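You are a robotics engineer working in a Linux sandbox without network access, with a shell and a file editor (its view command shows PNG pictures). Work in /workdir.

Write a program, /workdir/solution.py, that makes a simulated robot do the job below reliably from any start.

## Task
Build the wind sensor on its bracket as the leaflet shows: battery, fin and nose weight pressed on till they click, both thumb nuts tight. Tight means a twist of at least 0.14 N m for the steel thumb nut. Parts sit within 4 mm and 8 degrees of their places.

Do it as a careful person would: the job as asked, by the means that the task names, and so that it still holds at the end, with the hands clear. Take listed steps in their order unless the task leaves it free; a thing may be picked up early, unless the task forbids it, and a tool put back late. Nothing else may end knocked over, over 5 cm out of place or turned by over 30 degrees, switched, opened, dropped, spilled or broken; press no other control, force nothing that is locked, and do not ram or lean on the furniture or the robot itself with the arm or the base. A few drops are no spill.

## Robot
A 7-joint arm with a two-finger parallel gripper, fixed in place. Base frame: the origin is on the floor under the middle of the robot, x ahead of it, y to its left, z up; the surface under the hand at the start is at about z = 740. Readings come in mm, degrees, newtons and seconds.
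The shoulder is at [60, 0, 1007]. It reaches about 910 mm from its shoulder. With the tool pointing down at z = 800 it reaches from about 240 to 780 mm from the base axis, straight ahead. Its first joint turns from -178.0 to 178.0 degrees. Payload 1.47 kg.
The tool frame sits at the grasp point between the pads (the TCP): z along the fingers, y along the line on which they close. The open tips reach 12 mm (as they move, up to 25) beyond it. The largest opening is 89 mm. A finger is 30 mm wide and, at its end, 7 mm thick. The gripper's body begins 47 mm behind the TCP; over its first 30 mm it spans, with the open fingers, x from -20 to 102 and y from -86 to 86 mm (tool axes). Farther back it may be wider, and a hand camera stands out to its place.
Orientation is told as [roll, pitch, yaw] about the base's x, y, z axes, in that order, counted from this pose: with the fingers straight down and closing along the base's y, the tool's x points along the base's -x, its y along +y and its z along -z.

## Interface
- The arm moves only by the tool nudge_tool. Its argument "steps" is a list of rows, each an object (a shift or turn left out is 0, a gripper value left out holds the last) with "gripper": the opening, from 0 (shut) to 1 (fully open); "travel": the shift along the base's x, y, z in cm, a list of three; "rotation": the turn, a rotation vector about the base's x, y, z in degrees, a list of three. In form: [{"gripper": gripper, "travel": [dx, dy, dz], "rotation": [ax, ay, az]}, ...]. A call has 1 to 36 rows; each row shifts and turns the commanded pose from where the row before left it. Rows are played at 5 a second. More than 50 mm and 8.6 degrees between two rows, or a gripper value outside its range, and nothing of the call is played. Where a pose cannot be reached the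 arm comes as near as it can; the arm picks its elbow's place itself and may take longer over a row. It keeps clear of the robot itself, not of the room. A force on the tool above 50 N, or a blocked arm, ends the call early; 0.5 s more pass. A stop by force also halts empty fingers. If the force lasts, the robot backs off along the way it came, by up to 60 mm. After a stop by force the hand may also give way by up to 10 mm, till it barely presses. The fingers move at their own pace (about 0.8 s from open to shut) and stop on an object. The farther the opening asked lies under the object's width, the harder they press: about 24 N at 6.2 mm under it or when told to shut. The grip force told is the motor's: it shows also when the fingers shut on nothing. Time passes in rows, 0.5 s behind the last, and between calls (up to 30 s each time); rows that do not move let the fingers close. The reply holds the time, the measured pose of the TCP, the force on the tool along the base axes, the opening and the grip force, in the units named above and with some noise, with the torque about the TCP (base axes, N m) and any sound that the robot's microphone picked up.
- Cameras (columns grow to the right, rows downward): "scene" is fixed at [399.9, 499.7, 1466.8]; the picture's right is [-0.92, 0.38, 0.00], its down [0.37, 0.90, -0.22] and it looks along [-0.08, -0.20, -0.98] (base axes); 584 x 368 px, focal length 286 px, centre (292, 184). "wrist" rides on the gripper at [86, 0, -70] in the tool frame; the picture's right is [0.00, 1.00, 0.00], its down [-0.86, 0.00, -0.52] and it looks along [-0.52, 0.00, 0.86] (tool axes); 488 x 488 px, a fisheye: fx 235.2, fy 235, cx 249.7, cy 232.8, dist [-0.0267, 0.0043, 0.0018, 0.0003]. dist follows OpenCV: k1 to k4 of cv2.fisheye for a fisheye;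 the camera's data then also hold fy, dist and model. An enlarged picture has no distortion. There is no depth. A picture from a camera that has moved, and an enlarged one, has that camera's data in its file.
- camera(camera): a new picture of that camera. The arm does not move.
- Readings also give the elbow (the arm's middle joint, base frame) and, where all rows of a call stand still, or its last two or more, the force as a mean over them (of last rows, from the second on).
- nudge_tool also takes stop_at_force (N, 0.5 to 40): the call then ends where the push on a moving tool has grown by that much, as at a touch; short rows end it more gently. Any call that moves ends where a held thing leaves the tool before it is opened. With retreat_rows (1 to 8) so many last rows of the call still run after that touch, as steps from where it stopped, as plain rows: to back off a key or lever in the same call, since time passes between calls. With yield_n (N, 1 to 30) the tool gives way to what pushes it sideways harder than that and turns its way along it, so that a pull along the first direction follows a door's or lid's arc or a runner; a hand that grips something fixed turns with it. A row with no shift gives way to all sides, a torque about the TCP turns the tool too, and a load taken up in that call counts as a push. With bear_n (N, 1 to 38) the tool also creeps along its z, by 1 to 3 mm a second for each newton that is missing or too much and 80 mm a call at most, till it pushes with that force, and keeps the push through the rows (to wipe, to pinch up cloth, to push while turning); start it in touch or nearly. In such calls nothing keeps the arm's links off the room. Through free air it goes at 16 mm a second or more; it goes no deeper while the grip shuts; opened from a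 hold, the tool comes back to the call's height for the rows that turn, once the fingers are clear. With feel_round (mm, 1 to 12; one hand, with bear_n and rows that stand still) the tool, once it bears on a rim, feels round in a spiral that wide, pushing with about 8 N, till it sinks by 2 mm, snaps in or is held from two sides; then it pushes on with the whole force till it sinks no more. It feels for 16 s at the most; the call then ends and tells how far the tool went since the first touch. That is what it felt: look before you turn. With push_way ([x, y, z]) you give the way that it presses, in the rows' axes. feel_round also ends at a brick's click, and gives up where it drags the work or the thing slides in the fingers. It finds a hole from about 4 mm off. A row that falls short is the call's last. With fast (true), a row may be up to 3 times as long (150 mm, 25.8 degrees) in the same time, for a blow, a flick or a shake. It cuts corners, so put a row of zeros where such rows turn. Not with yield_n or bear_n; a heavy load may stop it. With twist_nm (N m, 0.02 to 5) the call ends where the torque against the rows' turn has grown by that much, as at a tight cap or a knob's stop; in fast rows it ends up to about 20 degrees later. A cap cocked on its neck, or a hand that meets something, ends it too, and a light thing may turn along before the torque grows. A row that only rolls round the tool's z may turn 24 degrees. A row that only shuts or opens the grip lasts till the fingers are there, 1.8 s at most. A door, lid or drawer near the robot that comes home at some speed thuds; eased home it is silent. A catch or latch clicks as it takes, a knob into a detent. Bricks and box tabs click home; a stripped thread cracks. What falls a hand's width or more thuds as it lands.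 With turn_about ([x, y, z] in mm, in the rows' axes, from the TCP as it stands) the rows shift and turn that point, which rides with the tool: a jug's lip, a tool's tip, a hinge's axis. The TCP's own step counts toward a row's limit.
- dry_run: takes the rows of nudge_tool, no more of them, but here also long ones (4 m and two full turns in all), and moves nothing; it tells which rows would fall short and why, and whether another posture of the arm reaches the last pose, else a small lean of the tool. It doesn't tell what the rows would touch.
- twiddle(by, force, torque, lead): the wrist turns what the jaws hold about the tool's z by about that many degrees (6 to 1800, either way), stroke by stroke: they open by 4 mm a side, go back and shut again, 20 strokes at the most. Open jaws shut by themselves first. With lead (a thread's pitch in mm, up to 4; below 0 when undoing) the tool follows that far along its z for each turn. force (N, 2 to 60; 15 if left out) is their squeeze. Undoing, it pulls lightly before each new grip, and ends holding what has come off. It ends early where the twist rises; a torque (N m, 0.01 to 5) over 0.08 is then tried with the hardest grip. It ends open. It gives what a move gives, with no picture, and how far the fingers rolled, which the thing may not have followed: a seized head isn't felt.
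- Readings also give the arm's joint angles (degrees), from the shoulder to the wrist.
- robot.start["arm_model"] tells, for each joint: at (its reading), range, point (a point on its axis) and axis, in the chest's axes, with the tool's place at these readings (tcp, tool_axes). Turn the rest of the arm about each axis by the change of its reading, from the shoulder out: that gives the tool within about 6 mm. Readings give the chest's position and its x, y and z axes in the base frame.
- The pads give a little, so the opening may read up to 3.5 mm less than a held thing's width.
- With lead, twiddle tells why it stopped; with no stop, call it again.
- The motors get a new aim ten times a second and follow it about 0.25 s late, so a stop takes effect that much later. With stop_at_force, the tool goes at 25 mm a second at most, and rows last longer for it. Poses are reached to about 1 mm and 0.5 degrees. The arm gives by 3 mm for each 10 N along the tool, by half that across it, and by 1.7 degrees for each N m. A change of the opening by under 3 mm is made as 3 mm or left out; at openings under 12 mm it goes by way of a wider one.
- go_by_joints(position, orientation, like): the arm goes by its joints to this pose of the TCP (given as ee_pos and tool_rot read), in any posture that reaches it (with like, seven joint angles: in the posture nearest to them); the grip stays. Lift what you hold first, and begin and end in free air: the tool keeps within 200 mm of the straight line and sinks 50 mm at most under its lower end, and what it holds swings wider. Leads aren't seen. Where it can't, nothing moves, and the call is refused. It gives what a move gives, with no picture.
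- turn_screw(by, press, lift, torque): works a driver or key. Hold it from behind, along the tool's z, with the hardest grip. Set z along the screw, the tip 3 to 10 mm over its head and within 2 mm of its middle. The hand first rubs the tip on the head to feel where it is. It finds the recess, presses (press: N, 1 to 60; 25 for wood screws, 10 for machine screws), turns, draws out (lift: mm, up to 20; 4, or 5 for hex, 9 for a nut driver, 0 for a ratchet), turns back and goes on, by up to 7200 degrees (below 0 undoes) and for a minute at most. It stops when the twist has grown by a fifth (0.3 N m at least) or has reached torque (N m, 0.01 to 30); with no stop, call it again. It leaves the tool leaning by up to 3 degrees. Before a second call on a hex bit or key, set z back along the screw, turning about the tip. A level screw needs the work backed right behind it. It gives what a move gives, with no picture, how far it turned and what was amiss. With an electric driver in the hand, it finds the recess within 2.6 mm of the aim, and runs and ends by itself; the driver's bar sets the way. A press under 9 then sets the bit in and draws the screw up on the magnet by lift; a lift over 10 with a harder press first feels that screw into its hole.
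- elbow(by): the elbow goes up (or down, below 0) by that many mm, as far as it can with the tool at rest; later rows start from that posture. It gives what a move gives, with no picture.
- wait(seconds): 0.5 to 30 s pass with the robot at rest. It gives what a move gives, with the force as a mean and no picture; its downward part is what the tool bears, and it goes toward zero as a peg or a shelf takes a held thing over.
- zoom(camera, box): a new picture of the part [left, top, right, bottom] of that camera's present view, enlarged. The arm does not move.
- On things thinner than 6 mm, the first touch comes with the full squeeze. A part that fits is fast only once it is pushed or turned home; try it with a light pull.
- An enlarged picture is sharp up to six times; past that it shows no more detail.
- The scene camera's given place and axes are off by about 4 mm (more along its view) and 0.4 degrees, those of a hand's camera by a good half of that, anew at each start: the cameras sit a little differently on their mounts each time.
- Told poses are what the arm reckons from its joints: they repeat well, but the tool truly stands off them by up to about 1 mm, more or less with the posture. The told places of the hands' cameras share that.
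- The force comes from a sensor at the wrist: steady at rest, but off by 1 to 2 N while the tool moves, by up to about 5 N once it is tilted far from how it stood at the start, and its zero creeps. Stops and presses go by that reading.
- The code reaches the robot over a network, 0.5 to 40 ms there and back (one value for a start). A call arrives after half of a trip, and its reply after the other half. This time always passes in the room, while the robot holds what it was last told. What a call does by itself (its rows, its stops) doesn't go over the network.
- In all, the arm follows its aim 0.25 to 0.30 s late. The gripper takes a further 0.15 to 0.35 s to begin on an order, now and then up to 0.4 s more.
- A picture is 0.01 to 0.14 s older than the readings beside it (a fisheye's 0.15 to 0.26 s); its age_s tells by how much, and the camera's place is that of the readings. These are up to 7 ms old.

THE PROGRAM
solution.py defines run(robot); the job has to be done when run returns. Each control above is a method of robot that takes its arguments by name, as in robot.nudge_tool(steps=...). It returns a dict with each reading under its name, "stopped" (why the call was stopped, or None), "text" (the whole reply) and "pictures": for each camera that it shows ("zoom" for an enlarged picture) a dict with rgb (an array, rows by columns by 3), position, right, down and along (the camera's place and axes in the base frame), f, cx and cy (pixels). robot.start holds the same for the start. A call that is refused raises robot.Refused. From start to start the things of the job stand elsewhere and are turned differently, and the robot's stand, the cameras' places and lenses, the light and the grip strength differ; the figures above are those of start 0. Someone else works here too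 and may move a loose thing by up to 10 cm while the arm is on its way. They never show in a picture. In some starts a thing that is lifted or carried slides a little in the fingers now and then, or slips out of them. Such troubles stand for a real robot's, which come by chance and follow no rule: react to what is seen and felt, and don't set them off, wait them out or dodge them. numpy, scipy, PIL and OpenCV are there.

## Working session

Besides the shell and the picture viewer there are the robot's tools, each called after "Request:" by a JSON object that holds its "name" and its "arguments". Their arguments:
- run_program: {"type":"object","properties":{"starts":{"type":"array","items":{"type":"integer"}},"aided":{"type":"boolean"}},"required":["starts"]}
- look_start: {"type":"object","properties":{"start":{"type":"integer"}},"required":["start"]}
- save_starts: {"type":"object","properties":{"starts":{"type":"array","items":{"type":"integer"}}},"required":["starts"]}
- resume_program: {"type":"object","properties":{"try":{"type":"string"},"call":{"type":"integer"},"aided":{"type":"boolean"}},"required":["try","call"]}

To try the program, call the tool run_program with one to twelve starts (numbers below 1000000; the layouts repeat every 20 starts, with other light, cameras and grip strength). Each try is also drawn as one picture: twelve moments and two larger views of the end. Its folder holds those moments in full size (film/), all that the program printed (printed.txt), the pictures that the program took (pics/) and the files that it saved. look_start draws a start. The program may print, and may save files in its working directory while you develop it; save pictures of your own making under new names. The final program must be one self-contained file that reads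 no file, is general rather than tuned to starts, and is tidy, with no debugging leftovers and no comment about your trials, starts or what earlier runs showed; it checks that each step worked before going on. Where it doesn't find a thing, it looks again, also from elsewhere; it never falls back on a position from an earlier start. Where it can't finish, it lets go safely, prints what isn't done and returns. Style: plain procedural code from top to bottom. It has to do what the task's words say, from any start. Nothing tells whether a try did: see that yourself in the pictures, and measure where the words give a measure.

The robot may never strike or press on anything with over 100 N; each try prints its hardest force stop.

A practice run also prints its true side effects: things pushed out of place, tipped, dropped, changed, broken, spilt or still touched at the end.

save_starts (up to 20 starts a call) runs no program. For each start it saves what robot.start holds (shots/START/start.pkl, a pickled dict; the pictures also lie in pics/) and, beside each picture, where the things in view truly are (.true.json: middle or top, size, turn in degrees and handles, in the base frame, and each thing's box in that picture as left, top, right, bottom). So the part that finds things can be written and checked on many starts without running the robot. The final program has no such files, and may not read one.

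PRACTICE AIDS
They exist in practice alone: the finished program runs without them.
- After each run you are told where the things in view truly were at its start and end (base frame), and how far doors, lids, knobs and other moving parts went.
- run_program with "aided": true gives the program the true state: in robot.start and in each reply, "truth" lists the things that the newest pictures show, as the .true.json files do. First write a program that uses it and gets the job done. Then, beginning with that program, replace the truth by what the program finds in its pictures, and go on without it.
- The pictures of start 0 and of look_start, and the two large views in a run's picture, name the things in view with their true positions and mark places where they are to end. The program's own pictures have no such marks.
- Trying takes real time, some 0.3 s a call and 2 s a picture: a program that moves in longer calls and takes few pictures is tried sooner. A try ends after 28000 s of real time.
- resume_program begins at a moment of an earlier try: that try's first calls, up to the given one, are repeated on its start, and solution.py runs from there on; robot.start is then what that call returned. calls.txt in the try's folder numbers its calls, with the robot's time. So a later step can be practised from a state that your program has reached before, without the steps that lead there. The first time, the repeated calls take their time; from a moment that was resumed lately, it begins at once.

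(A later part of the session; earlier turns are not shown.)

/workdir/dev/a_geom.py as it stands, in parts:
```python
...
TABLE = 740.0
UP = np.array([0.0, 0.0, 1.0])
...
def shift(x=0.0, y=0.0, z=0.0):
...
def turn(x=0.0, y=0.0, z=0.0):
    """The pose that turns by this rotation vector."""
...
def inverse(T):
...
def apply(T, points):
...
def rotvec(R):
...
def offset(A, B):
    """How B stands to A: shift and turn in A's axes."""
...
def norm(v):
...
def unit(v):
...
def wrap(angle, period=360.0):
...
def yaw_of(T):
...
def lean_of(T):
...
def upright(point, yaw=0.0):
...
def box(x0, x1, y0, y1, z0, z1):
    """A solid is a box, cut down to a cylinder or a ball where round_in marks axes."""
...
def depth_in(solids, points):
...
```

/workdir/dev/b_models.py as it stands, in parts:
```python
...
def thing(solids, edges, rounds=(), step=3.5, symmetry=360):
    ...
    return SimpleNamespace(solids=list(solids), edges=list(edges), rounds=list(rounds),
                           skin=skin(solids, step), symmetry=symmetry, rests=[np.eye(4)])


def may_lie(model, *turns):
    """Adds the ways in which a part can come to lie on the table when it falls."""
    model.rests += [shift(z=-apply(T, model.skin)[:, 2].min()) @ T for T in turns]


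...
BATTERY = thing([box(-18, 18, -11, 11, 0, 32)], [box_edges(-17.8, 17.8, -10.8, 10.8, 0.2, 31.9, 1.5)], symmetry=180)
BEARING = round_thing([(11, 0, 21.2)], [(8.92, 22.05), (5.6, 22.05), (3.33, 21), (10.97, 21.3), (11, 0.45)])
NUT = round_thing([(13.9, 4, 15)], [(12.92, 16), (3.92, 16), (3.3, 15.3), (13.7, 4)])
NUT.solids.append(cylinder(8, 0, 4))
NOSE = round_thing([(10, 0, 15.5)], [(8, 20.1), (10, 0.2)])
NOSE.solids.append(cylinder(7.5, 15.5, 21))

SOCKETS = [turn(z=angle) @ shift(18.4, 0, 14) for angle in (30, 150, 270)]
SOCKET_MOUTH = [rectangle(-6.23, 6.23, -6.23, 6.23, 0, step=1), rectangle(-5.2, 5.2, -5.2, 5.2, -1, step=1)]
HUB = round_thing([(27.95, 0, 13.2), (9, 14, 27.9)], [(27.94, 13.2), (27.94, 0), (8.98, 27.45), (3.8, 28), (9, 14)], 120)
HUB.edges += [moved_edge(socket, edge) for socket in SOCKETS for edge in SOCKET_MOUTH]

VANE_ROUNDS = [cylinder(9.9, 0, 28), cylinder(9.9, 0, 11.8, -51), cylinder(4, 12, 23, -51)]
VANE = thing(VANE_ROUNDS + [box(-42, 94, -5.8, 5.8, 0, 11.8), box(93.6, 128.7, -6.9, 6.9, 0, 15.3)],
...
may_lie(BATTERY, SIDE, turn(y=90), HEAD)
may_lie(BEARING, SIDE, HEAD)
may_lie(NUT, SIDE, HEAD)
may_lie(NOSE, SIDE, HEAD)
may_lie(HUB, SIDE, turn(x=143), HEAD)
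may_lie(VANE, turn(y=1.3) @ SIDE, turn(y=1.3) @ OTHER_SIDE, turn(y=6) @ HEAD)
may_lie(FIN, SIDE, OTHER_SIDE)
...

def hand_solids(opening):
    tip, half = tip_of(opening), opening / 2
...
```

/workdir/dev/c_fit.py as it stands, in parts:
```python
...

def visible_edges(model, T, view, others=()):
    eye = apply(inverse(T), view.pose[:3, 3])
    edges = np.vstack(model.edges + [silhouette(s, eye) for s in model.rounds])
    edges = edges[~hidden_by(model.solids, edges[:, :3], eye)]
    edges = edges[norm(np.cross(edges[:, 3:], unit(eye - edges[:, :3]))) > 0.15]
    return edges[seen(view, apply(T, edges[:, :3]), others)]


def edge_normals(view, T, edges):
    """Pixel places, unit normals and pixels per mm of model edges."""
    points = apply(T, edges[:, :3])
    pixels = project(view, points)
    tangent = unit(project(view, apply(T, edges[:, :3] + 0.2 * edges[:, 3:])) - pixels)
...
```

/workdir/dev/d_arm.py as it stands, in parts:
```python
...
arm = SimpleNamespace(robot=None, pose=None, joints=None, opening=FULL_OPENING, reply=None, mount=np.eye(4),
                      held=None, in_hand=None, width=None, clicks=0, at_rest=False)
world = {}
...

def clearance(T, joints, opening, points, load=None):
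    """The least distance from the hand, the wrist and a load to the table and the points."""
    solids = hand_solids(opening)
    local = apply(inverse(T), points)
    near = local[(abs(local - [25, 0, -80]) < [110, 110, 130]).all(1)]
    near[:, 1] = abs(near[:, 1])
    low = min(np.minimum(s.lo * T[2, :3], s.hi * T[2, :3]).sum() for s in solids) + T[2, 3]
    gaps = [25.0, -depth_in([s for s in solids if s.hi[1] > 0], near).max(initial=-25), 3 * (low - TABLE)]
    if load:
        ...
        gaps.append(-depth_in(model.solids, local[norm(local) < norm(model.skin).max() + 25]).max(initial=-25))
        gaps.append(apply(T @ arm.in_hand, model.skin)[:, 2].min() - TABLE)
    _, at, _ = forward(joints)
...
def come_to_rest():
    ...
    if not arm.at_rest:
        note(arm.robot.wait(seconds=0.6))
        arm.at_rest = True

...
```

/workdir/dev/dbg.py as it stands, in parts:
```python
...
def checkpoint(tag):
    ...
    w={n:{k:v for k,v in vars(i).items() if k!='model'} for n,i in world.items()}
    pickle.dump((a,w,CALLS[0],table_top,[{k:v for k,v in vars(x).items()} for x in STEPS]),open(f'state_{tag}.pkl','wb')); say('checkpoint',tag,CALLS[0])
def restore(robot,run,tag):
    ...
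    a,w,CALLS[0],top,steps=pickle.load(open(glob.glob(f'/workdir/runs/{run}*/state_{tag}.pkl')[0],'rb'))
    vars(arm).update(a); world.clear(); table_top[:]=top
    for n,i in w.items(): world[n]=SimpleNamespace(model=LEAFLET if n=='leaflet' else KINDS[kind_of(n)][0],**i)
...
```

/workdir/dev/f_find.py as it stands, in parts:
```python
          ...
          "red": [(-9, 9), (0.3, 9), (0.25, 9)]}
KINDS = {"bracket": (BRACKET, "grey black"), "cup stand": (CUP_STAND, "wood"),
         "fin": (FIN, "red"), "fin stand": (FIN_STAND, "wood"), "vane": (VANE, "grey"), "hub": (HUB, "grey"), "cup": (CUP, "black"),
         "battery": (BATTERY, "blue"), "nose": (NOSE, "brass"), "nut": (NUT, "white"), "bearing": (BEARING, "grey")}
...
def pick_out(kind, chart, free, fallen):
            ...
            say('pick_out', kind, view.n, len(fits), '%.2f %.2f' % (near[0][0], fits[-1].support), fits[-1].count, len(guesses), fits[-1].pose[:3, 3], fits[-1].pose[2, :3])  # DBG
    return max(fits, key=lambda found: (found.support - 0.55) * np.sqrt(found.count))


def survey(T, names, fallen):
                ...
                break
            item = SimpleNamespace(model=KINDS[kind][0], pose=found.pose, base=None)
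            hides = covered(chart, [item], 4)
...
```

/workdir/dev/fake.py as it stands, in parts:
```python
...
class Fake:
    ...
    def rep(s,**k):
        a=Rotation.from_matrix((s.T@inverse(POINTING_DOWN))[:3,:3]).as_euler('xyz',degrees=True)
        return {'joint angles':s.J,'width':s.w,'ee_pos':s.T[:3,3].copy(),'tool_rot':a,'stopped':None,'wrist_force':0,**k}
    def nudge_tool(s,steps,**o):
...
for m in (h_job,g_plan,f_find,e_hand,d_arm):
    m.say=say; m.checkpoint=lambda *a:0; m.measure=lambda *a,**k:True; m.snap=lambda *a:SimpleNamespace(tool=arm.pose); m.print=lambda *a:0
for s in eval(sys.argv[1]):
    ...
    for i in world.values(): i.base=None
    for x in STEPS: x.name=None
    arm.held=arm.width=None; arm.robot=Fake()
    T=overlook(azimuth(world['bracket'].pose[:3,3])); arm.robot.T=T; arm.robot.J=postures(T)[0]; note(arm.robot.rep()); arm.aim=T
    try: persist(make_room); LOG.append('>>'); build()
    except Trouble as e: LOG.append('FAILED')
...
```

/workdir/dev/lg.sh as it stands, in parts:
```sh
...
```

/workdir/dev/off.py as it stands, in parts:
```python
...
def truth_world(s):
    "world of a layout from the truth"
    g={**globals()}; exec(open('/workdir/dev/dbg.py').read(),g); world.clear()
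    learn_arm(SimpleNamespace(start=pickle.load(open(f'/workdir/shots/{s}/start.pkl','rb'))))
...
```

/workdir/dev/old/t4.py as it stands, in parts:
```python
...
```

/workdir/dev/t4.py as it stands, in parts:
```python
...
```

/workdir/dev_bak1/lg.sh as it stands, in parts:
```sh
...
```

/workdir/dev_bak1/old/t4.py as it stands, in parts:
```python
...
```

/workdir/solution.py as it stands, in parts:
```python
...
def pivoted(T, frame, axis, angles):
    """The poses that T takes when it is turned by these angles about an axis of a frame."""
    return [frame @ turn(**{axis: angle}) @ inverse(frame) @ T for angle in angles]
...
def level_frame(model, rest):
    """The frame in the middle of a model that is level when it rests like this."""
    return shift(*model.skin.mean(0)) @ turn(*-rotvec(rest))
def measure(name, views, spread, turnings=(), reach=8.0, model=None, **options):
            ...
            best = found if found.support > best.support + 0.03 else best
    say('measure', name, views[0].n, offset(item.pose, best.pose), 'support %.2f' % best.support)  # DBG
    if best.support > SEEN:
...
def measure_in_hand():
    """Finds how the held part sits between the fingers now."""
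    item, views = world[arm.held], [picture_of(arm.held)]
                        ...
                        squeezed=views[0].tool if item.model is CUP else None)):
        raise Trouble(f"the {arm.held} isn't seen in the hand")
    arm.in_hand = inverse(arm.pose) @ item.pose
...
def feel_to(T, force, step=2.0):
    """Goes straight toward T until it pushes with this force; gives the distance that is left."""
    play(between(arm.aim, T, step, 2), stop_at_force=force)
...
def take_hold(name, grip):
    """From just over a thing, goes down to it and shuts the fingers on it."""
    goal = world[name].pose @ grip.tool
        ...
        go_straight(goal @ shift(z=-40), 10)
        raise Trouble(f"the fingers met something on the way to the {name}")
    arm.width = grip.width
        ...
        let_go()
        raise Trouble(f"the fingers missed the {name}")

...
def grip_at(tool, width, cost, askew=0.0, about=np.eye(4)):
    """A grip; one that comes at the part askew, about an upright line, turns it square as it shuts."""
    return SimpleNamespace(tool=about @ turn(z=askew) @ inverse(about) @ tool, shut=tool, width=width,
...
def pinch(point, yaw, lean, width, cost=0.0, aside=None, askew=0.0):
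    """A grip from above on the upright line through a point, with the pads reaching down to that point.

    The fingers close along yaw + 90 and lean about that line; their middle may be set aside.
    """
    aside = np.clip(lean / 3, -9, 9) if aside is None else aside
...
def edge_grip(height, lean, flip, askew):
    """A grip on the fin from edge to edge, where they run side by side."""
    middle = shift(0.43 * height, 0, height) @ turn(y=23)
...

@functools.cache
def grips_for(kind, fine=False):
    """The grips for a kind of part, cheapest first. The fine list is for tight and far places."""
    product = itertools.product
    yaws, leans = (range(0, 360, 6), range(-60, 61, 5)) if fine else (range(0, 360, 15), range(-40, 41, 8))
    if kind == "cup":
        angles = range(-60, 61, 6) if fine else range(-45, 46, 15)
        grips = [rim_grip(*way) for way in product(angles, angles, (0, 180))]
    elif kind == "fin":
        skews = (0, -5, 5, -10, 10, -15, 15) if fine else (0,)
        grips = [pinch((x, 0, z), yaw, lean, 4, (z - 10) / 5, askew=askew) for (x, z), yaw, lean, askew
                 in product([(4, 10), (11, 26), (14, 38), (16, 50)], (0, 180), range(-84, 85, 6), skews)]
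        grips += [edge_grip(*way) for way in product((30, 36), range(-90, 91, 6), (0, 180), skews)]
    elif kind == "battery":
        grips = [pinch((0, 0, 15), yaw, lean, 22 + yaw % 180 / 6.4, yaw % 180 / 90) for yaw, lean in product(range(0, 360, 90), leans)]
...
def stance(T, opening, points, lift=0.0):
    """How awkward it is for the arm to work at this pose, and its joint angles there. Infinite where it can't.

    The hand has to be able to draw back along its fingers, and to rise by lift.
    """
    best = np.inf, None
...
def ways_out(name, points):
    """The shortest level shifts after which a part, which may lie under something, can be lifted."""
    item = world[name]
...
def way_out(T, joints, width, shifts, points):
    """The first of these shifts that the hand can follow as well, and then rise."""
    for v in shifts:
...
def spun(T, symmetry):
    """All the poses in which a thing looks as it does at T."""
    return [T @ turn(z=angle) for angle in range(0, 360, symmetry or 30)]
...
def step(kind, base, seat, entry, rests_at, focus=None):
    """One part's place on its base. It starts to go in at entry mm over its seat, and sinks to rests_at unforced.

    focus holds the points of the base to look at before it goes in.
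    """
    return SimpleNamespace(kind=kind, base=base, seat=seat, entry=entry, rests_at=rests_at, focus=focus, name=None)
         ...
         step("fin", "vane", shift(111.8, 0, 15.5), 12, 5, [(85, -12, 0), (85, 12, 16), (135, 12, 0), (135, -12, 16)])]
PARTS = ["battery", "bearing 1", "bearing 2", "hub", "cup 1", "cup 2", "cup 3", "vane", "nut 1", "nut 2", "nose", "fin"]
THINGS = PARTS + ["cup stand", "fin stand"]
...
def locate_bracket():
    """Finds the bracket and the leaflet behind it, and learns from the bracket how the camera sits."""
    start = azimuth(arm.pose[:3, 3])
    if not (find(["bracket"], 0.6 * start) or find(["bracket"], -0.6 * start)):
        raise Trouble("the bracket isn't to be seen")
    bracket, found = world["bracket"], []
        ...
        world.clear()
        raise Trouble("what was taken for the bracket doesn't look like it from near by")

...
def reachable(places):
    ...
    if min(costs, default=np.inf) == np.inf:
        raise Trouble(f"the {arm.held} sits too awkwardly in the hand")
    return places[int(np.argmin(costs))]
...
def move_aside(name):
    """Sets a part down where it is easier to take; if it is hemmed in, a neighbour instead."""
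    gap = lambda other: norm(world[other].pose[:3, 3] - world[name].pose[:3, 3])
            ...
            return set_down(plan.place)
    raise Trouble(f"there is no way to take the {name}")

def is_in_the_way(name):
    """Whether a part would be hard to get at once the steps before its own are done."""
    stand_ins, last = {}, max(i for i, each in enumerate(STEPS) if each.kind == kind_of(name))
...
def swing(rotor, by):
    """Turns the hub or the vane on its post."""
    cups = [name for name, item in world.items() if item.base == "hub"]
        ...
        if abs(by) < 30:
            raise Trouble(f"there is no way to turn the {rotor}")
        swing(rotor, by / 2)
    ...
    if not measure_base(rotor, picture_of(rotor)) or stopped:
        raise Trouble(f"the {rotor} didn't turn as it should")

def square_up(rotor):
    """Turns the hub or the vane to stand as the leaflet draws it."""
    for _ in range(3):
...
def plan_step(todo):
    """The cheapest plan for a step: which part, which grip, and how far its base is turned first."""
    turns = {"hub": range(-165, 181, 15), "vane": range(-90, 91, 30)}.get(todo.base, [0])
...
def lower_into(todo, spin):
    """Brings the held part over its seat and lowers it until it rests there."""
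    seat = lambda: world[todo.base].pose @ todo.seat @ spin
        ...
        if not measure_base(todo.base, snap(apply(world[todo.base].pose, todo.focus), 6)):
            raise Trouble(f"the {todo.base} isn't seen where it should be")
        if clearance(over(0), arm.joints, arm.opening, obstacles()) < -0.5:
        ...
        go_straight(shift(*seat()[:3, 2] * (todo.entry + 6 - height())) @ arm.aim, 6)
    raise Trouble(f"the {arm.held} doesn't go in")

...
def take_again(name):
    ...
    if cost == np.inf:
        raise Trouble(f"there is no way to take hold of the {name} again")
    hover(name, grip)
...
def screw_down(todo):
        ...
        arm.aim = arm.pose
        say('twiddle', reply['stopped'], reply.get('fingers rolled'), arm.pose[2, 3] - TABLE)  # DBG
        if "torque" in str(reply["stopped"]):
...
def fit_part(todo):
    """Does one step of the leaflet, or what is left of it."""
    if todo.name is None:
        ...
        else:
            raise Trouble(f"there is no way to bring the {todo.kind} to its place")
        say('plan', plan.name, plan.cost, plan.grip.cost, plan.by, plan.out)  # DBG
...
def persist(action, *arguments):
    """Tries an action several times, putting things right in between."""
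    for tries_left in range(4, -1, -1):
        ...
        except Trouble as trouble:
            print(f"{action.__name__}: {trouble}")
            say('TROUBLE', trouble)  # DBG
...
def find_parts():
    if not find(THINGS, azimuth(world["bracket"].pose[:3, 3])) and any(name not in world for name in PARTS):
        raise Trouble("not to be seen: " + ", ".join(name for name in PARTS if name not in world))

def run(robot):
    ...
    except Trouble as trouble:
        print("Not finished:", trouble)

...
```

View /workdir/pics/vw.png

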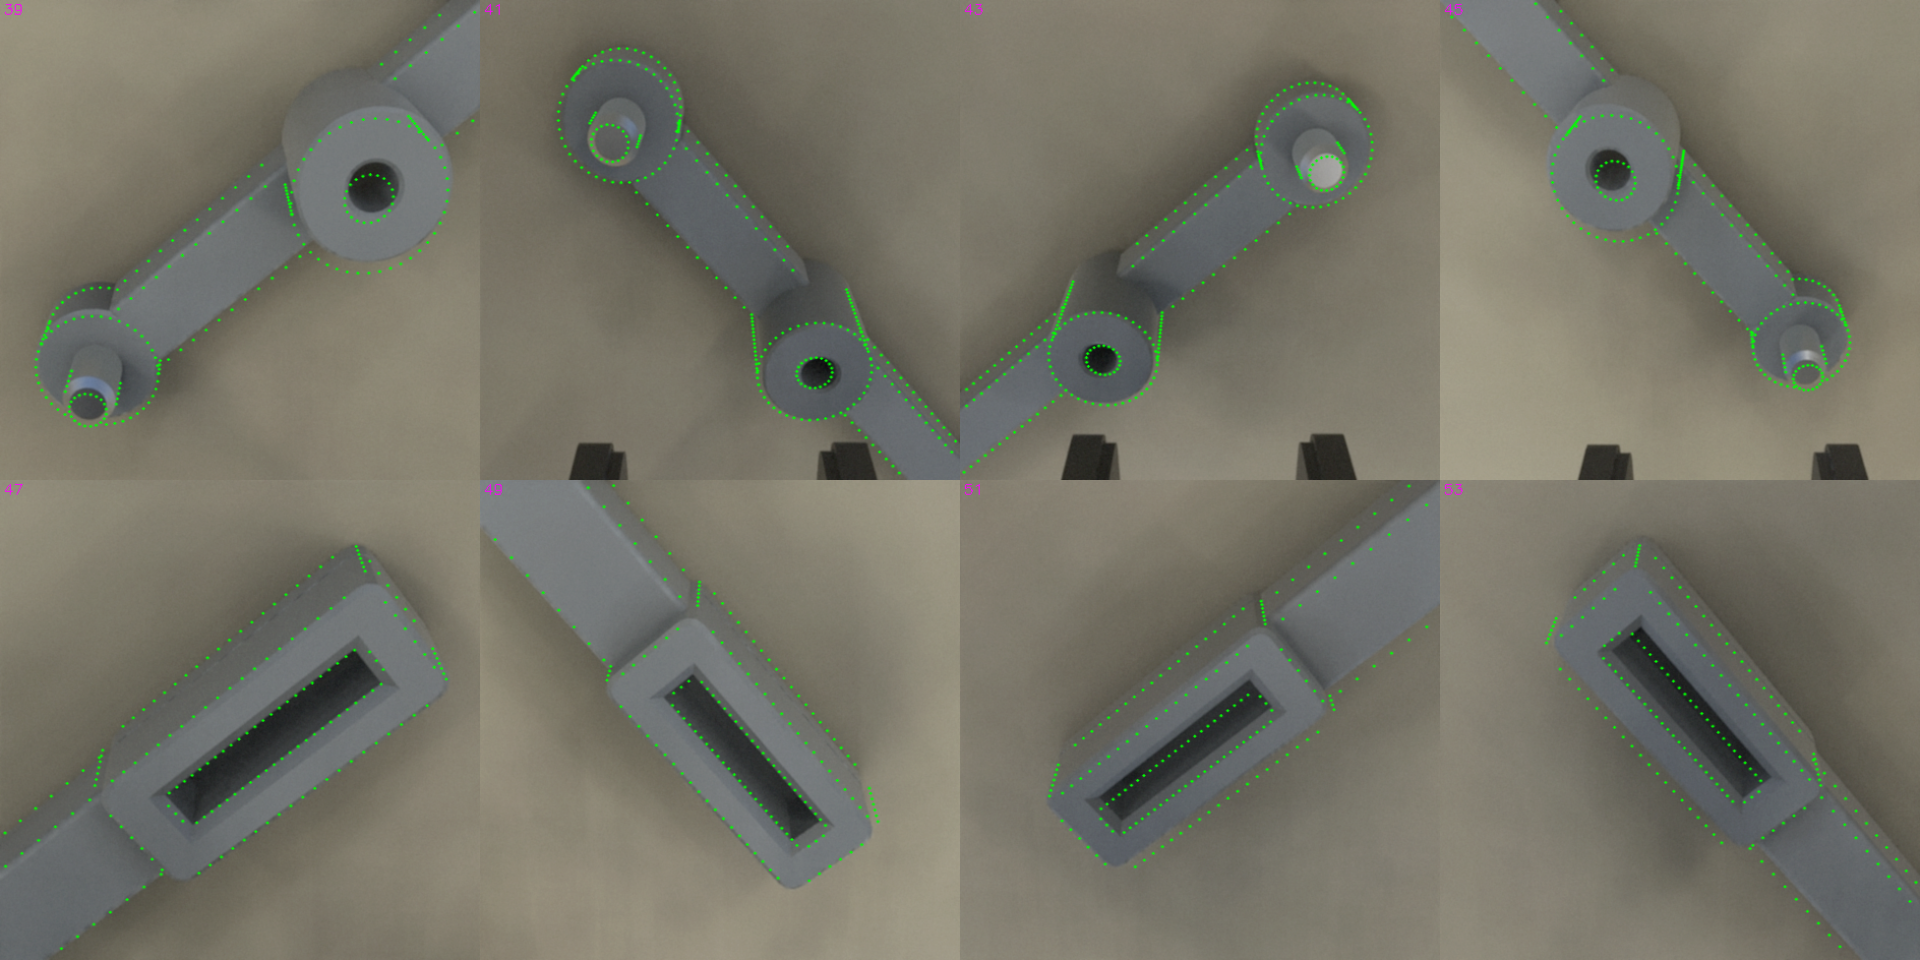

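```bash
cd /workdir/dev; python3 - <<'E'
s=open('b_models.py').read()
a=s.index('VANE_ROUNDS = '); b=s.index('BOSS = ')
s=s[:a]+'''VANE_ROUNDS = [cylinder(10, 0, 27.8), cylinder(10, 0, 11.8, -52), cylinder(4, 12, 23.2, -52)]
VANE = thing(VANE_ROUNDS + [box(-43, 93, -5.8, 5.8, 0, 11.8), box(92.3, 127.8, -6.8, 6.8, 0, 15.3)],
             [circle(10, 27.8), circle(3.2, 27.8), circle(10, 11.8, -52), circle(2.8, 24.4, -52), circle(10.1, 0.2, -52),
              rectangle(97.8, 124.3, -2.25, 2.25, 15.05, step=1), rectangle(96.3, 125.8, -3.7, 3.7, 16, step=1.5),
              rectangle(92.1, 128, -7, 7, 15.6, 2), rectangle(92.1, 128, -7, 7, 0.3, 2)]
             + [line((a, y, z), (b, y, z), 2.5) for y in (-5.95, 5.95) for z in (0.3, 11.8) for a, b in ((-43, -10), (10, 91))],
             VANE_ROUNDS)
'''+s[b:]
open('b_models.py','w').write(s)
E
sed -i 's/^T=upright.*/T=upright(f.pose[:3,3],yaw_of(f.pose))/' t4.py; python3 t4.py | cut -c1-110
```

```text
[ 1.22 -0.08 -1.95 -0.12 -0.03 -0.3 ] 0.9019802 [ 528.88 -222.42  739.15] [ 0. -0.  1.]
group 39 [0.03 0.05 0.01 0.   0.   0.04]
0 circle c [ 0.06  0.06 27.78] r 10.04 d [ 0.06  0.06 -0.02  0.04] n 350 sup 0.82
1 circle c [ 0.06  0.08 27.73] r 3.15 d [ 0.06  0.08 -0.07 -0.05] n 176 sup 0.86
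2 circle c [-52.1   -0.12  11.6 ] r 10.05 d [-0.1  -0.12 -0.2   0.05] n 320 sup 0.69
3 circle c [-52.18  -0.12  24.39] r 2.80 d [-0.18 -0.12 -0.01  0.  ] n 160 sup 0.84
4 circle c [-52.08  -0.09   0.23] r 10.06 d [-0.08 -0.09  0.03 -0.04] n 145 sup 0.81
5 edge lo [97.6  -2.35 15.07] hi [124.38   2.12  15.07] d [-0.06 -0.11  0.02  0.14 -0.01  0.  ] n 448 sup 0.87
6 edge lo [96.61 -3.27 16.65] hi [126.55   3.29  16.65] d [ 0.53  0.01  0.65  0.22 -0.42  0.  ] n 368 sup 0.66
7 edge lo [91.79 -6.96 15.67] hi [128.02   6.97  15.67] d [-0.15  0.    0.07  0.17 -0.03  0.  ] n 428 sup 0.87
8 edge lo [92.11 -7.09  0.24] hi [127.96   6.83   0.24] d [-0.01 -0.13 -0.06 -0.02 -0.04  0.  ] n 190 sup 0.97
9 edge lo [-41.73  -5.91   0.43] hi [-11.27  -5.91   0.43] d [-0.    0.04  0.13  0.    0.    0.  ] n 52 sup 0.
10 edge lo [11.27 -6.03  0.34] hi [89.73 -6.03  0.34] d [ 0.   -0.08  0.04 -0.    0.    0.  ] n 73 sup 0.68
11 edge lo [-41.73  -5.75  11.94] hi [-11.27  -5.75  11.94] d [ 0.    0.2   0.14 -0.    0.    0.  ] n 101 sup 
12 edge lo [11.27 -5.87 11.95] hi [89.73 -5.87 11.95] d [ 0.    0.08  0.15 -0.    0.    0.  ] n 129 sup 0.50
13 edge lo [-41.73   5.87   0.53] hi [-11.27   5.87   0.53] d [-0.   -0.08  0.23 -0.    0.    0.  ] n 52 sup 1
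14 edge lo [11.27  6.02  0.45] hi [89.73  6.02  0.45] d [0.   0.07 0.15 0.   0.   0.  ] n 59 sup 0.97
15 edge lo [-41.73   5.93  11.82] hi [-11.27   5.93  11.82] d [ 0.   -0.02  0.02  0.    0.    0.  ] n 100 sup 
16 edge lo [11.27  5.79 11.6 ] hi [89.73  5.79 11.6 ] d [ 0.   -0.16 -0.2   0.    0.    0.  ] n 140 sup 0.63
17 round 0.0 27.8 c [0.16 0.24 0.  ] r 10.09 n 202 sup 0.81
18 round 0.0 11.8 c [-52.14   0.11   0.  ] r 10.04 n 83 sup 0.86
19 round 12.0 23.2 c [-52.09   0.04   0.  ] r 4.05 n 80 sup 0.85
```

```bash
cd /workdir/dev; ./lg.sh 030 2 | grep -E 'measure (battery|nose|nut|bearing)' | cut -c1-30 | tr '\n' ';'; S=400 C=4 python3 vw.py 030 2 '[55,56,58,59,71,72,76,77]' ''
```

```text
measure battery 55 [0.35 0.86 ;measure battery 56 [1.45 0.48 ;measure battery 57 [0.15 0.09 ;measure battery 58 [0.05 -0.49;measure bearing 1 59 [0.82 0.8;measure bearing 1 60 [-0.16 -0;measure bearing 1 61 [-0.1 -0.;measure bearing 1 62 [0.14 0.3;measure nut 1 67 [0.15 0.31 0.;measure nut 1 68 [-0.05 -0.1 0;measure nut 1 69 [0.07 0.05 0.;measure nut 1 70 [0.17 -0.01 0;measure nose 71 [-1.32 -0.08 -;measure nose 72 [-0.61 0.07 0.;measure nose 73 [0.04 0.08 -0.;measure nose 74 [0.93 -0.43 -0;
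```

View /workdir/pics/vw.png

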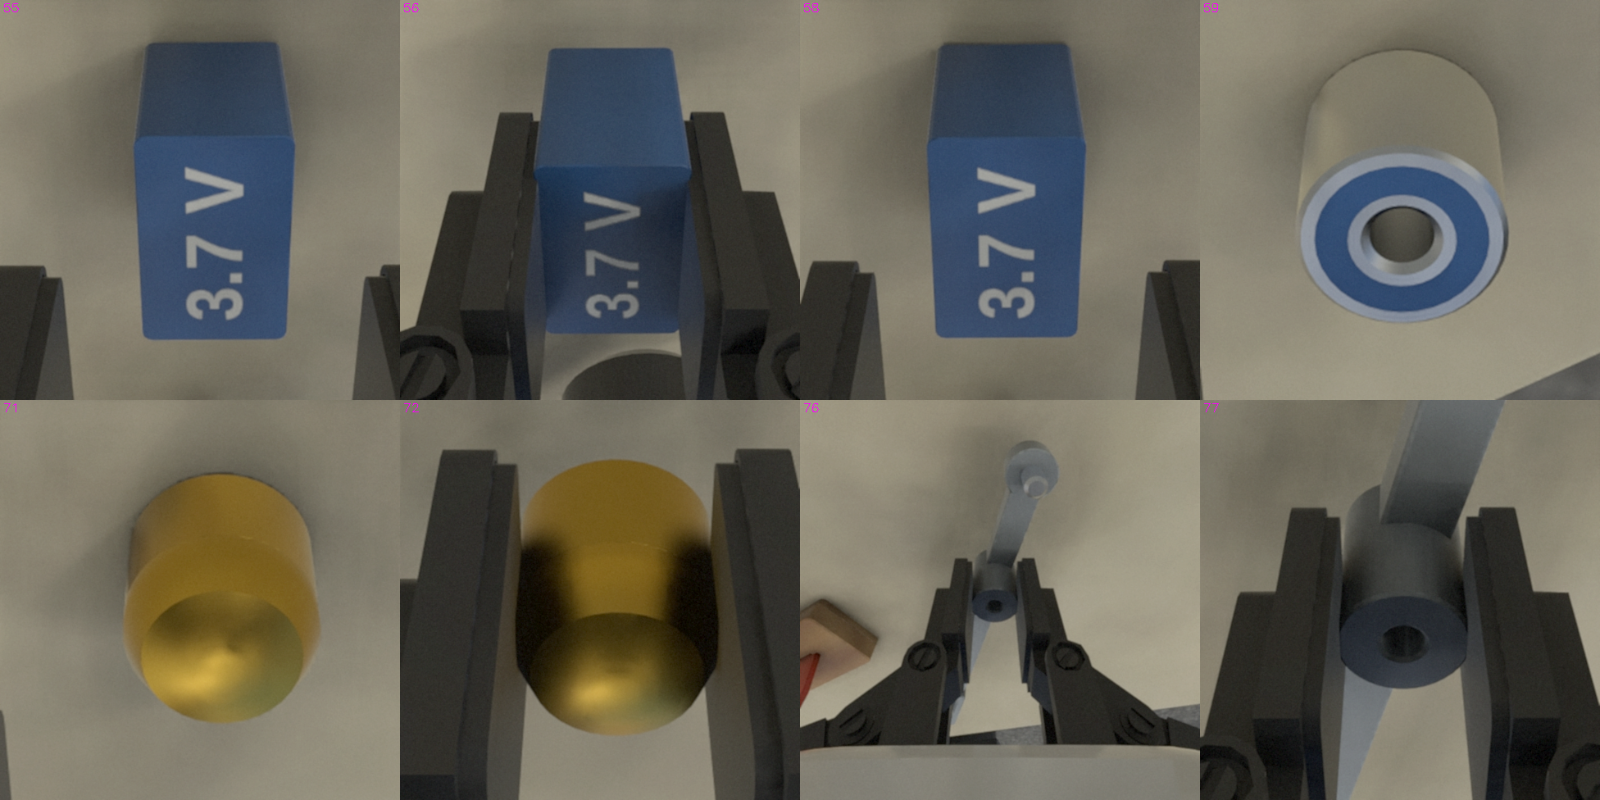

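```bash
cd /workdir/dev; python3 - <<'E'
s=open('b_models.py').read()
s=s.replace('''rectangle(97.8, 124.3, -2.25, 2.25, 15.05, step=1), rectangle(96.3, 125.8, -3.7, 3.7, 16, step=1.5),
              rectangle(92.1, 128, -7, 7, 15.6, 2), rectangle(92.1, 128, -7, 7, 0.3, 2)]''','''rectangle(97.7, 124.3, -2.25, 2.25, 15.05, step=1), rectangle(92, 128, -7, 7, 15.6, 2), rectangle(92, 128, -7, 7, 0.3, 2)]''')
s=s.replace("[(8.92, 22.05), (5.6, 22.05), (3.33, 21), (10.97, 21.3), (11, 0.45)])","[(8.92, 22.05), (5.6, 22.05), (3.33, 21), (10.97, 21.3), (11, 0.45), (8.92, 0), (5.6, 0)])")
s=s.replace('''NUT = round_thing([(13.9, 4, 15)], [(12.92, 16), (3.92, 16), (3.3, 15.3), (13.7, 4)])
NUT.solids.append(cylinder(8, 0, 4))
NOSE = round_thing([(10, 0, 15.5)], [(8, 20.1), (10, 0.2)])
NOSE.solids.append(cylinder(7.5, 15.5, 21))
''','''NUT = round_thing([(13.9, 4, 15), (8, 0, 4)], [(12.92, 16), (3.92, 16), (3.3, 15.3), (13.7, 4), (7.8, 0), (4.4, 0)])
NOSE = round_thing([(10, 0, 15.5), (7.5, 15.5, 21)], [(8, 20.1), (10, 0.2), (5.5, 0)])
del NOSE.rounds[1]
''')
s=s.replace("(3.8, 28), (9, 14)], 120)","(3.8, 28), (9, 14), (4.2, 0)], 120)")
s=s.replace("rests=[np.eye(4)])","rests=[np.eye(4)], riders=[])")
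s=s.replace('''def may_lie(model, *turns):
    """Adds the ways in which a part can come to lie on the table when it falls."""
    model.rests += [shift(z=-apply(T, model.skin)[:, 2].min()) @ T for T in turns]
''','''def lowest(model, T):
    return apply(T, model.skin)[:, 2].min()


def may_lie(model, *turns):
    """Adds the ways in which a part can come to lie when it falls, the least turned first."""
    model.rests += [shift(z=-lowest(model, T)) @ T for T in turns]
''')
s=s.replace("may_lie(BEARING, SIDE, HEAD)","may_lie(BEARING, SIDE)").replace("may_lie(NOSE, SIDE, HEAD)","may_lie(NOSE, SIDE, turn(x=167))").replace(", turn(y=6) @ HEAD)",")")
s=s.replace("def hand_solids(opening):","@functools.cache\ndef hand_solids(opening):")
open('b_models.py','w').write(s)

s=open('c_fit.py').read()
a=s.index('def visible_edges('); b=s.index('def edge_normals(')
s=s[:a]+'''def visible_edges(model, T, view, others=()):
    """The edges that show of a model at T and of its riders, which are pairs of a model and its place on this one."""
    eye = apply(inverse(T), view.pose[:3, 3])
    edges = np.vstack(model.edges + [silhouette(s, eye) for s in model.rounds])
    edges = edges[~hidden_by(model.solids, edges[:, :3], eye)]
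    edges = edges[norm(np.cross(edges[:, 3:], unit(eye - edges[:, :3]))) > 0.15]
    edges = edges[seen(view, apply(T, edges[:, :3]), [*others, *((m.solids, T @ place) for m, place in model.riders)])]
    return np.vstack([edges] + [moved_edge(place, visible_edges(m, T @ place, view, [*others, (model.solids, T)]))
                                for m, place in model.riders])


'''+s[b:]
open('c_fit.py','w').write(s)

s=open('d_arm.py').read()
s=s.replace('''def clearance(T, joints, opening, points, load=None):
    """The least distance from the hand, the wrist and a load to the table and the points."""
    solids = hand_solids(opening)
''','''@functools.cache
def hand_corners(opening):
    return np.array([corner for s in hand_solids(opening) for corner in itertools.product(*zip(s.lo, s.hi))])


def hand_height(T, opening):
    """How far the hand's lowest point is over the table."""
    return (hand_corners(opening) @ T[2, :3]).min() + T[2, 3] - TABLE


def clearance(T, joints, opening, points, load=None):
    """The least distance from the hand, the wrist and a load to the points and the table, whose height is well known."""
    solids = hand_solids(opening)
''')
s=s.replace('''    low = min(np.minimum(s.lo * T[2, :3], s.hi * T[2, :3]).sum() for s in solids) + T[2, 3]
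''','').replace("3 * (low - TABLE)]","3 * hand_height(T, opening)]")
s=s.replace("gaps.append(apply(T @ arm.in_hand, model.skin)[:, 2].min() - TABLE)","gaps.append(lowest(model, T @ arm.in_hand) - TABLE)")
s=s.replace('''        note(arm.robot.wait(seconds=0.6))
''','''        arm.idle_force = note(arm.robot.wait(seconds=0.6))["wrist_force"]
''').replace("clicks=0, at_rest=False)","clicks=0, at_rest=False, idle_force=np.zeros(3))")
open('d_arm.py','w').write(s)
E
cat > e_hand.py <<'E'
from d_arm import *
# ---------------------------------------------------------------- measuring things

STANDING = (2, 2, 0.7, 0, 0, 4)
LOOSE = (3, 3, 3, 4, 4, 4)
HELD = (1.5, 1.5, 1.5, 4, 4, 4)
SEEN, CLEARLY_SEEN = 0.6, 0.88


def kind_of(name):
    return name.rstrip(" 123")


def riders_of(base):
    """The parts that turn with the hub or the vane."""
    return [name for name, item in world.items() if item.base == base != "bracket"]


def others_than(*names):
    return [(item.model.solids, item.pose) for name, item in world.items() if name not in names]


def put(name, pose):
    """Notes where a thing is now, with what rides on it."""
    for rider in riders_of(name):
        world[rider].pose = pose @ inverse(world[name].pose) @ world[rider].pose
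    world[name].pose = pose


def carry_along():
    if arm.held:
        put(arm.held, arm.pose @ arm.in_hand)


def picture_of(name, margin=6.0):
    come_to_rest()
    carry_along()
    item = world[name]
    return snap(apply(item.pose, item.model.skin), margin)


def pivoted(T, frame, axis, angles):
    """The poses that T takes when it is turned by these angles about an axis of a frame."""
    return [frame @ turn(**{axis: angle}) @ inverse(frame) @ T for angle in angles]


def rest_of(item):
    """Of the ways in which a thing can rest, the number of the one nearest to how it lies."""
    return int(np.argmax([rest[2, :3] @ item.pose[2, :3] for rest in item.model.rests]))


def level_frame(model, rest):
    """The frame in the middle of a model that is level when it rests like this."""
    return shift(*model.skin.mean(0)) @ turn(*-rotvec(rest))


def measure(name, views, spread, turnings=((np.eye(4), "z", [0]),), reach=8.0, enough=CLEARLY_SEEN, ways=np.eye(3)[:2], **options):
    """Fits a thing to views; tells whether it was seen. While the fit is poor, searches through one turning after the other.

    A turning is a frame that rides on the thing, an axis of that frame and the angles to try.
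    """
    item, others = world[name], others_than(name, *riders_of(name))
    riders = [(world[rider].model, inverse(item.pose) @ world[rider].pose) for rider in riders_of(name)]
    model = SimpleNamespace(**{**vars(item.model), "riders": riders})
    best = fit(model, item.pose, views, spread, 3.0, others, **options)
    for frame, axis, angles in turnings:
        if best.support < enough:
            guesses = [T for start in (best.pose, item.pose) for T in pivoted(start, start @ frame, axis, angles)]
            found = search(model, guesses, views, spread, reach, others, ways, **options)
            best = found if (found.support - best.support) * found.count > 6 else best
    say('measure', name, views[0].n, offset(item.pose, best.pose), 'support %.2f' % best.support, best.count)  # DBG
    if best.support > SEEN:
        put(name, best.pose)
    return best.support > SEEN


def label_side(T, view):
    """Which end of a battery at T has the lettering: 1 for its top, -1 for its bottom, 0 if the view doesn't tell."""
    for side, z in ((1, 32), (-1, 0)):
        points = apply(T, np.mgrid[-13:13:27j, -4:4:9j, z:z + 1].reshape(3, -1).T)
        if side * T[:3, 2] @ unit(view.pose[:3, 3] - points[0]) > 0.25 and seen(view, points).mean() > 0.9:
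            blue, white = np.percentile(sample(view.rgb, project(view, points))[:, 0] + 8, (30, 92))
            return side if white > 1.45 * blue else -side
    return 0


def right_way_up(model, T, view):
    return T @ shift(z=32) @ HEAD if model is BATTERY and label_side(T, view) < 0 else T


def measure_on_table(name):
    item, view = world[name], picture_of(name)
    level = level_frame(item.model, item.model.rests[rest_of(item)])
    spread = STANDING if lean_of(item.pose @ level) < 0.01 and item.model is not CUP else LOOSE
    seen_there = measure(name, [view], spread, [(level, "z", range(-12, 13, 3))], about=level)
    item.pose = right_way_up(item.model, item.pose, view)
    return seen_there


def measure_in_hand():
    """Finds how the held part sits between the fingers now."""
    item, views = world[arm.held], [picture_of(arm.held)]
    pads = inverse(item.pose) @ arm.pose @ shift(z=tip_of(arm.opening) - 5)
    turnings = [(pads, "y", range(-30, 31, 3))]
    if item.model is CUP:
        turnings += [(shift(*BOWL.centre), axis, range(-24, 25, 3)) for axis in "yxzy"]
    if item.model is VANE:
        turnings += [(np.eye(4), "z", np.arange(-21, 22, 1.5)), (pads, "y", np.arange(-21, 22, 1.5))]
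        views.append(snap(apply(item.pose, BOSS)))
    if not (arm.opening > arm.width / 2 and measure(arm.held, views, HELD, turnings, ways=arm.pose[:3, [0, 2]].T, about=pads,
                                                    squeezed=views[0].tool if item.model is CUP else None)):
        raise Trouble(f"the {arm.held} isn't seen in the hand")
    arm.in_hand = inverse(arm.pose) @ item.pose


def measure_base(base, focus=None):
    """Measures the bracket, or the hub or the vane with what rides on it, from where the hand is."""
    item = world[base]
    views = [] if focus is None else [snap(apply(item.pose, focus), 6)]
    if base == "bracket":
        return measure(base, views, (2, 2, 0.5, 0, 0, 0), reach=4, enough=0.75)
    turning = np.eye(4), "z", np.arange(-30, 31, 1 if base == "vane" else 3)
    return measure(base, [picture_of(base, 14)] + views, (1.2, 1.2, 1, 1.5, 1.5, 3), [turning], 1.25, 0.75, about=shift(z=14))


# ---------------------------------------------------------------- taking and leaving

def set_grip(opening):
    return play([arm.aim], opening)


def feel_to(T, force, step=2.0):
    """Goes straight toward T until it pushes with this force; gives the distance that is left."""
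    play(between(arm.aim, T, step, 2), stop_at_force=force)
    return norm(arm.pose[:3, 3] - T[:3, 3])


def bear_down(force, rows=8, **options):
    return play([arm.aim] * rows, bear_n=float(np.clip(force + arm.idle_force[2], 1, 38)), push_way=[0, 0, -1], **options)


def hover(name, grip):
    set_grip(grip.opening)
    travel(world[name].pose @ grip.tool @ shift(z=-40))


def take_hold(name, grip):
    """From just over a thing, goes down to it and shuts the fingers on it."""
    goal = world[name].pose @ grip.tool
    go_straight(goal @ shift(z=-28))
    if feel_to(goal, 6, 4) > 3:
        go_straight(goal @ shift(z=-40), 10)
        raise Trouble(f"the fingers met something on the way to the {name}")
    arm.width = grip.width
    set_grip(0)
    if not max(2, grip.width - 5) < arm.opening < grip.width + 3 + 0.5 * abs(grip.askew):
        let_go()
        raise Trouble(f"the fingers missed the {name}")


def start_carrying(name, grip):
    arm.held, arm.in_hand = name, inverse(arm.pose) @ world[name].pose @ grip.tool @ inverse(grip.shut)


def let_go():
    carry_along()
    set_grip(max(arm.width, arm.opening) + 10)
    arm.held = arm.width = None
    feel_to(arm.aim @ shift(z=-40), 15, 8)
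E
cat > g_plan.py <<'E'
from f_find import *
# ---------------------------------------------------------------- grips

def grip_at(tool, width, cost, askew=0.0, about=np.eye(4)):
    """A grip; one that comes at the part askew, about an upright line, turns it square as it shuts."""
    return SimpleNamespace(tool=about @ turn(z=askew) @ inverse(about) @ tool, shut=tool, width=width, askew=askew,
                           opening=width + 13 + 0.8 * abs(askew), cost=cost + abs(askew) / 2)


def pinch(point, yaw, lean, width, cost=0.0, aside=None, askew=0.0):
    """A grip from above on the upright line through a point, with the pads reaching down to that point.

    The fingers close along yaw + 90 and lean about that line; their middle may be set aside.
    """
    aside = np.clip(lean / 3, -9, 9) if aside is None else aside
    lift = (15 - aside * np.sign(lean)) * abs(np.sin(np.radians(lean)))
    tool = shift(*point) @ shift(z=lift) @ turn(z=yaw) @ POINTING_DOWN @ turn(y=lean) @ shift(aside, 0, -tip_of(width))
    return grip_at(tool, width, cost + abs(lean) / 5, askew, shift(*point))


def across(frame, width, depth, cost, askew=0.0):
    """A grip that closes along a frame's y and comes along its z, till the tips are depth beyond its origin."""
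    return grip_at(frame @ shift(z=depth - tip_of(width)), width, cost, askew, shift(*frame[:3, 3]))


def rim_grip(spin, lean, flip, side=-90, depth=5.0):
    """A grip across a cup's rim, from the side of its mouth unless told otherwise, spun away from the line of its peg."""
    frame = shift(*BOWL.centre) @ turn(y=spin) @ turn(x=side) @ turn(y=lean) @ turn(z=flip)
    return across(frame, 40, depth, abs(spin) / 10 + abs(lean) / 15)


def edge_grip(height, lean, flip, askew=0.0, depth=7.0):
    """A grip on the fin from edge to edge, where they run side by side."""
    frame = shift(0.43 * height, 0, height) @ turn(y=23) @ turn(x=lean) @ POINTING_DOWN @ turn(z=90 + flip)
    return across(frame, 33, depth + abs(askew) / 4, 8 + abs(lean) / 20, askew)


def fallen_grips(kind):
    """Grips from all round, for a part that doesn't stand upright."""
    product, circle_of = itertools.product, lambda step: range(0, 360, step)
    if kind == "cup":
        return [rim_grip(spin, lean, flip, 90, depth) for spin, lean, flip, depth
                in product(range(-30, 31, 15), (-2.3, 2.3), (0, 180), (0, -1, -2))]
    if kind == "fin":
        return [edge_grip(height, lean, flip, 0, 1.3) for height, lean, flip in product((28, 34), (-90, 90), (0, 180))]
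    lines = {"battery": [(upright((0, 0, 16), yaw), 22 + yaw % 180 / 6.4) for yaw in circle_of(90)],
             "vane": [(shift(x, 0, 6) @ side, 11.8) for x in (30, 50) for side in (SIDE, OTHER_SIDE)]}.get(kind)
    if lines is None:
        z, width = {"bearing": (11, 22), "hub": (6.6, 56), "nut": (9.5, 27.8), "nose": (8, 20)}[kind]
        lines = [(upright((0, 0, z), yaw), width) for yaw in circle_of(15)]
    return [across(frame @ turn(y=lean), width, depth, (7 - depth) / 2)
            for (frame, width), lean, depth in product(lines, circle_of(9), (7, 3, 0, -3))]


def standing_grips(kind, fine):
    product = itertools.product
    yaws, leans = (range(0, 360, 6), range(-60, 61, 5)) if fine else (range(0, 360, 15), range(-40, 41, 8))
    if kind == "cup":
        angles = range(-60, 61, 6) if fine else range(-45, 46, 15)
        return [rim_grip(*way) for way in product(angles, angles, (0, 180))]
    if kind == "fin":
        skews = (0, -5, 5, -10, 10, -15, 15) if fine else (0,)
        return ([pinch((x, 0, z), yaw, lean, 4, (z - 16) / 5, askew=askew) for (x, z), yaw, lean, askew
                 in product([(4, 16), (9, 26), (14, 38), (16, 50)], (0, 180), range(-84, 85, 6), skews)]
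                + [edge_grip(*way) for way in product((30, 36), range(-90, 91, 6), (0, 180), skews)])
    if kind == "battery":
        return [pinch((0, 0, 15), yaw, lean, 22 + yaw % 180 / 6.4, yaw % 180 / 90) for yaw, lean in product(range(0, 360, 90), leans)]
    z, width = {"bearing": (13, 22), "hub": (15.5, 18), "vane": (13.5, 20), "nut": (4.5, 27.8), "nose": (4, 20)}[kind]
    grips = [pinch((0, 0, z), yaw, lean, width) for yaw, lean in product(yaws, leans)]
    if fine:
        grips += [pinch((0, 0, z + higher), yaw, lean, width, 2 + higher / 2, aside) for higher, yaw, lean, aside
                  in product((0, 4), range(0, 360, 10), range(-50, 51, 10), (-9, 0, 9)) if higher or aside]
    if kind == "vane":
        grips += [pinch((x, 0, 2), yaw, lean, 11.8, x / 15) for x, yaw, lean in product((28, 60), (0, 180), leans)]
    return grips


@functools.cache
def grips_for(kind, use):
    """The grips for a kind of part, cheapest first: to fit it, plain ones, fine ones for tight places, or for a fallen one."""
    if use == "fallen":
        grips = fallen_grips(kind)
    elif use == "fit" and kind == "nut":
        grips = [pinch((0, 0, 4.5), yaw, lean, 27.8, 0.6 * abs(lean), 0) for yaw in range(0, 360, 15) for lean in range(-8, 9, 2)]
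    else:
        grips = standing_grips(kind, use == "fine" or (use == "fit" and kind == "fin"))
    return sorted(grips, key=lambda grip: grip.cost)


# ---------------------------------------------------------------- planning

tried = collections.Counter()


def way_is_clear(way, opening, points):
    return bool(way) and all(clearance(*stop, opening, points) > 1 for stop in way[1::2] + way[-1:])


def stance(T, opening, points, lift=0.0):
    """How awkward it is for the arm to work at this pose, and its joint angles there. Infinite where it can't.

    The hand has to be able to draw back along its fingers, and to rise by lift.
    """
    best = np.inf, None
    for joints in postures(T) if hand_height(T, opening) > 0.3 else []:
        gap = clearance(T, joints, opening, points)
        cost = twistedness(joints) + max(0, 8 - gap) / 1.5
        if gap > 1 and cost < best[0]:
            back, up = straight_way(T, joints, T @ shift(z=-40)), straight_way(T, joints, shift(z=lift) @ T)
            if up and way_is_clear(back, opening, points):
                cost += max(0, 48 - min(joints[3], back[-1][1][3] + 5, up[-1][1][3] + 5)) / 5
                best = min(best, (cost, joints), key=lambda pair: pair[0])
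    return best


def ways_out(name, points):
    """The shortest level shifts after which a part, which may lie under something, can be lifted."""
    item = world[name]
    points = points[norm(points - item.pose[:3, 3]) < norm(item.model.skin).max() + 160]

    def gap(v):
        return -depth_in(item.model.solids, apply(inverse(shift(*v) @ item.pose), points)).max(initial=-25)

    found, now = [], gap(0 * UP)
    for far, angle in [(0, 0)] + list(itertools.product((15, 30, 45, 60), range(0, 360, 30))):
        v = apply(turn(z=angle), [far, 0, 0])
        if (all(gap(v * share + 2 * UP) > min(now, 1) - 1 for share in np.linspace(0, 1, far // 7 + 1))
                and all(gap(v + z * UP) > min(now + z / 15 - 2, 3) for z in range(6, 61, 6))):
            found.append(v)
            if far == 0 or len(found) == 8:
                break
    return found


def way_out(T, joints, width, shifts, points):
    """The first of these shifts that the hand can follow as well, and then rise."""
    for v in shifts:
        aside = shift(*v + 2 * UP) @ T
        if way_is_clear(way_through(T, joints, between(T, aside, 8) + between(aside, shift(z=22) @ aside, 8)), width, points):
            return v
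    return None


def best_grip(name, places, use, limit=np.inf, lift=20.0):
    """The cheapest grip with which a part can be taken where it lies and set in one of the places."""
    item, points, plan, known = world[name], obstacles(name), None, {}
    shifts = ways_out(name, points)
    for grip in grips_for(kind_of(name), use) if shifts and places else []:
        T = item.pose @ grip.tool
        if grip.cost >= limit - 0.3:
            break
        if (hand_height(T, grip.width) < 0.4 or all(hand_height(place @ grip.shut, grip.width) < 0.4 for place in places)
                or len(places) == 1 and not postures(places[0] @ grip.shut)):
            continue
        cost, joints = stance(T, grip.opening, points)
        cost += grip.cost + 2 * tried[name, id(grip)]
        out = way_out(T, joints, grip.width, shifts, points) if cost < limit - 0.3 else None
        for place in places if out is not None else []:
            key = np.round(place @ grip.shut, 2).tobytes()
            known[key] = known.get(key) or stance(place @ grip.shut, grip.width + 10, points, lift)
            if cost + known[key][0] < limit - 0.1:
                limit = cost + known[key][0]
                plan = SimpleNamespace(cost=limit, name=name, grip=grip, place=place, out=out)
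    return plan


def spun(T, symmetry):
    """All the poses in which a thing looks as it does at T."""
    return [T @ turn(z=angle) for angle in range(0, 360, symmetry or 30)]


def spare_places(name, rest, rise):
    """Poses just over the bare table, well within reach and away from the sensor, from which a part comes to rest."""
    item, spots = world[name], np.array(table_top)
    points = np.vstack([obstacles(name)[::5], apply(world["bracket"].pose, SENSOR.skin)])
    gaps = cdist(spots[:, :2], points[:, :2]).min(1)
    costs = (abs(norm((spots - arm.shoulder)[:, :2]) - 500) / 60 + norm(spots - item.pose[:3, 3]) / 200
             + (90 - gaps).clip(min=0) / 6 + (abs(np.array([azimuth(spot) for spot in spots])) - 95).clip(min=0))
    rests = spun(item.model.rests[rest], item.model.symmetry if rest else 360)
    foot, chosen, places = apply(rests[0], item.model.skin[::7]) * [1, 1, 0], [], []
    for spot in spots[np.argsort(costs)[:600]] if lowest(item.model, rests[0]) < 2 else []:
        if len(chosen) < 3 and all(norm(spot - other) > 80 for other in chosen):
            poses = [upright(spot, yaw) @ shift(*-foot.mean(0)) for yaw in range(0, 360, 30)]
            poses = [shift(z=rise) @ T @ R for T in poses if cdist(apply(T, foot), spots).min(1).max() < 30
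                     and cdist(apply(T, foot)[:, :2], points[:, :2]).min() > 30 for R in rests]
            chosen, places = chosen + [spot] * bool(poses), places + poses
    return places
E
cat > h_job.py <<'E'
from g_plan import *
# ---------------------------------------------------------------- the leaflet's steps

def post(x, z):
    return [(x - 20, 0, z), (x + 20, 0, z), (x, 20, z), (x, -20, z), (x, 0, z + 51)]


def step(kind, base, seat, entry, rests_at, focus):
    """One part's place on its base. It starts to go in at entry mm over its seat, and sinks to rests_at unforced.

    focus holds the points of the base to look at before it goes in.
    """
    return SimpleNamespace(kind=kind, base=base, seat=seat, entry=entry, rests_at=rests_at, focus=focus,
                           name=None, fast=False, done=False)


HOLDER, LOW_POST, TALL_POST = [(x, y, 43 + 12 * (x * y > 0)) for x in (-24, 24) for y in (-17, 17)], post(-120, 56), post(120, 90)
STEPS = [step("battery", "bracket", shift(z=42), 14, 9, HOLDER),
         step("bearing", "bracket", shift(-120, 0, 46), 60, 0, LOW_POST),
         step("bearing", "bracket", shift(120, 0, 80), 60, 0, TALL_POST),
         step("hub", "bracket", shift(-120, 0, 68), 38, 0, LOW_POST),
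         *[step("cup", "hub", socket, 11, 0, None) for socket in SOCKETS],
         step("vane", "bracket", shift(120, 0, 102), 38, 0, TALL_POST),
         step("nut", "bracket", shift(-120, 0, 97), 9, 6, LOW_POST),
         step("nut", "bracket", shift(120, 0, 131), 9, 6, TALL_POST),
         step("nose", "vane", shift(-52, 0, 12), 12.5, 3, [(-66, -13, 0), (-66, 13, 26), (-38, 13, 0), (-38, -13, 26)]),
         step("fin", "vane", shift(111, 0, 16), 12, 5, [(85, -12, 0), (85, 12, 16), (135, 12, 0), (135, -12, 16)])]
PARTS = ["battery", "bearing 1", "bearing 2", "hub", "cup 1", "cup 2", "cup 3", "vane", "nut 1", "nut 2", "nose", "fin"]
STANDS = ["cup stand", "fin stand"]
FITS_AS_IT_FELL = ("cup", "vane", "fin")
HANDY = 14.0
lost = {}


def seat_of(todo):
    return world[todo.base].pose @ todo.seat


# ---------------------------------------------------------------- finding the bracket and the parts

def go_round(middle, distance, sides):
    """Takes the camera to one side of a point after the other, where it can."""
    for side in sides:
        poses = (looking_at(middle, azimuth(middle) + side, distance, lean, azimuth(middle)) for lean in (0, 15, 30, 45))
        T = next((T for T in poses if stance(T, arm.opening, obstacles())[0] < 4), None)
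        if T is not None:
            travel(T)
            yield


def locate_bracket():
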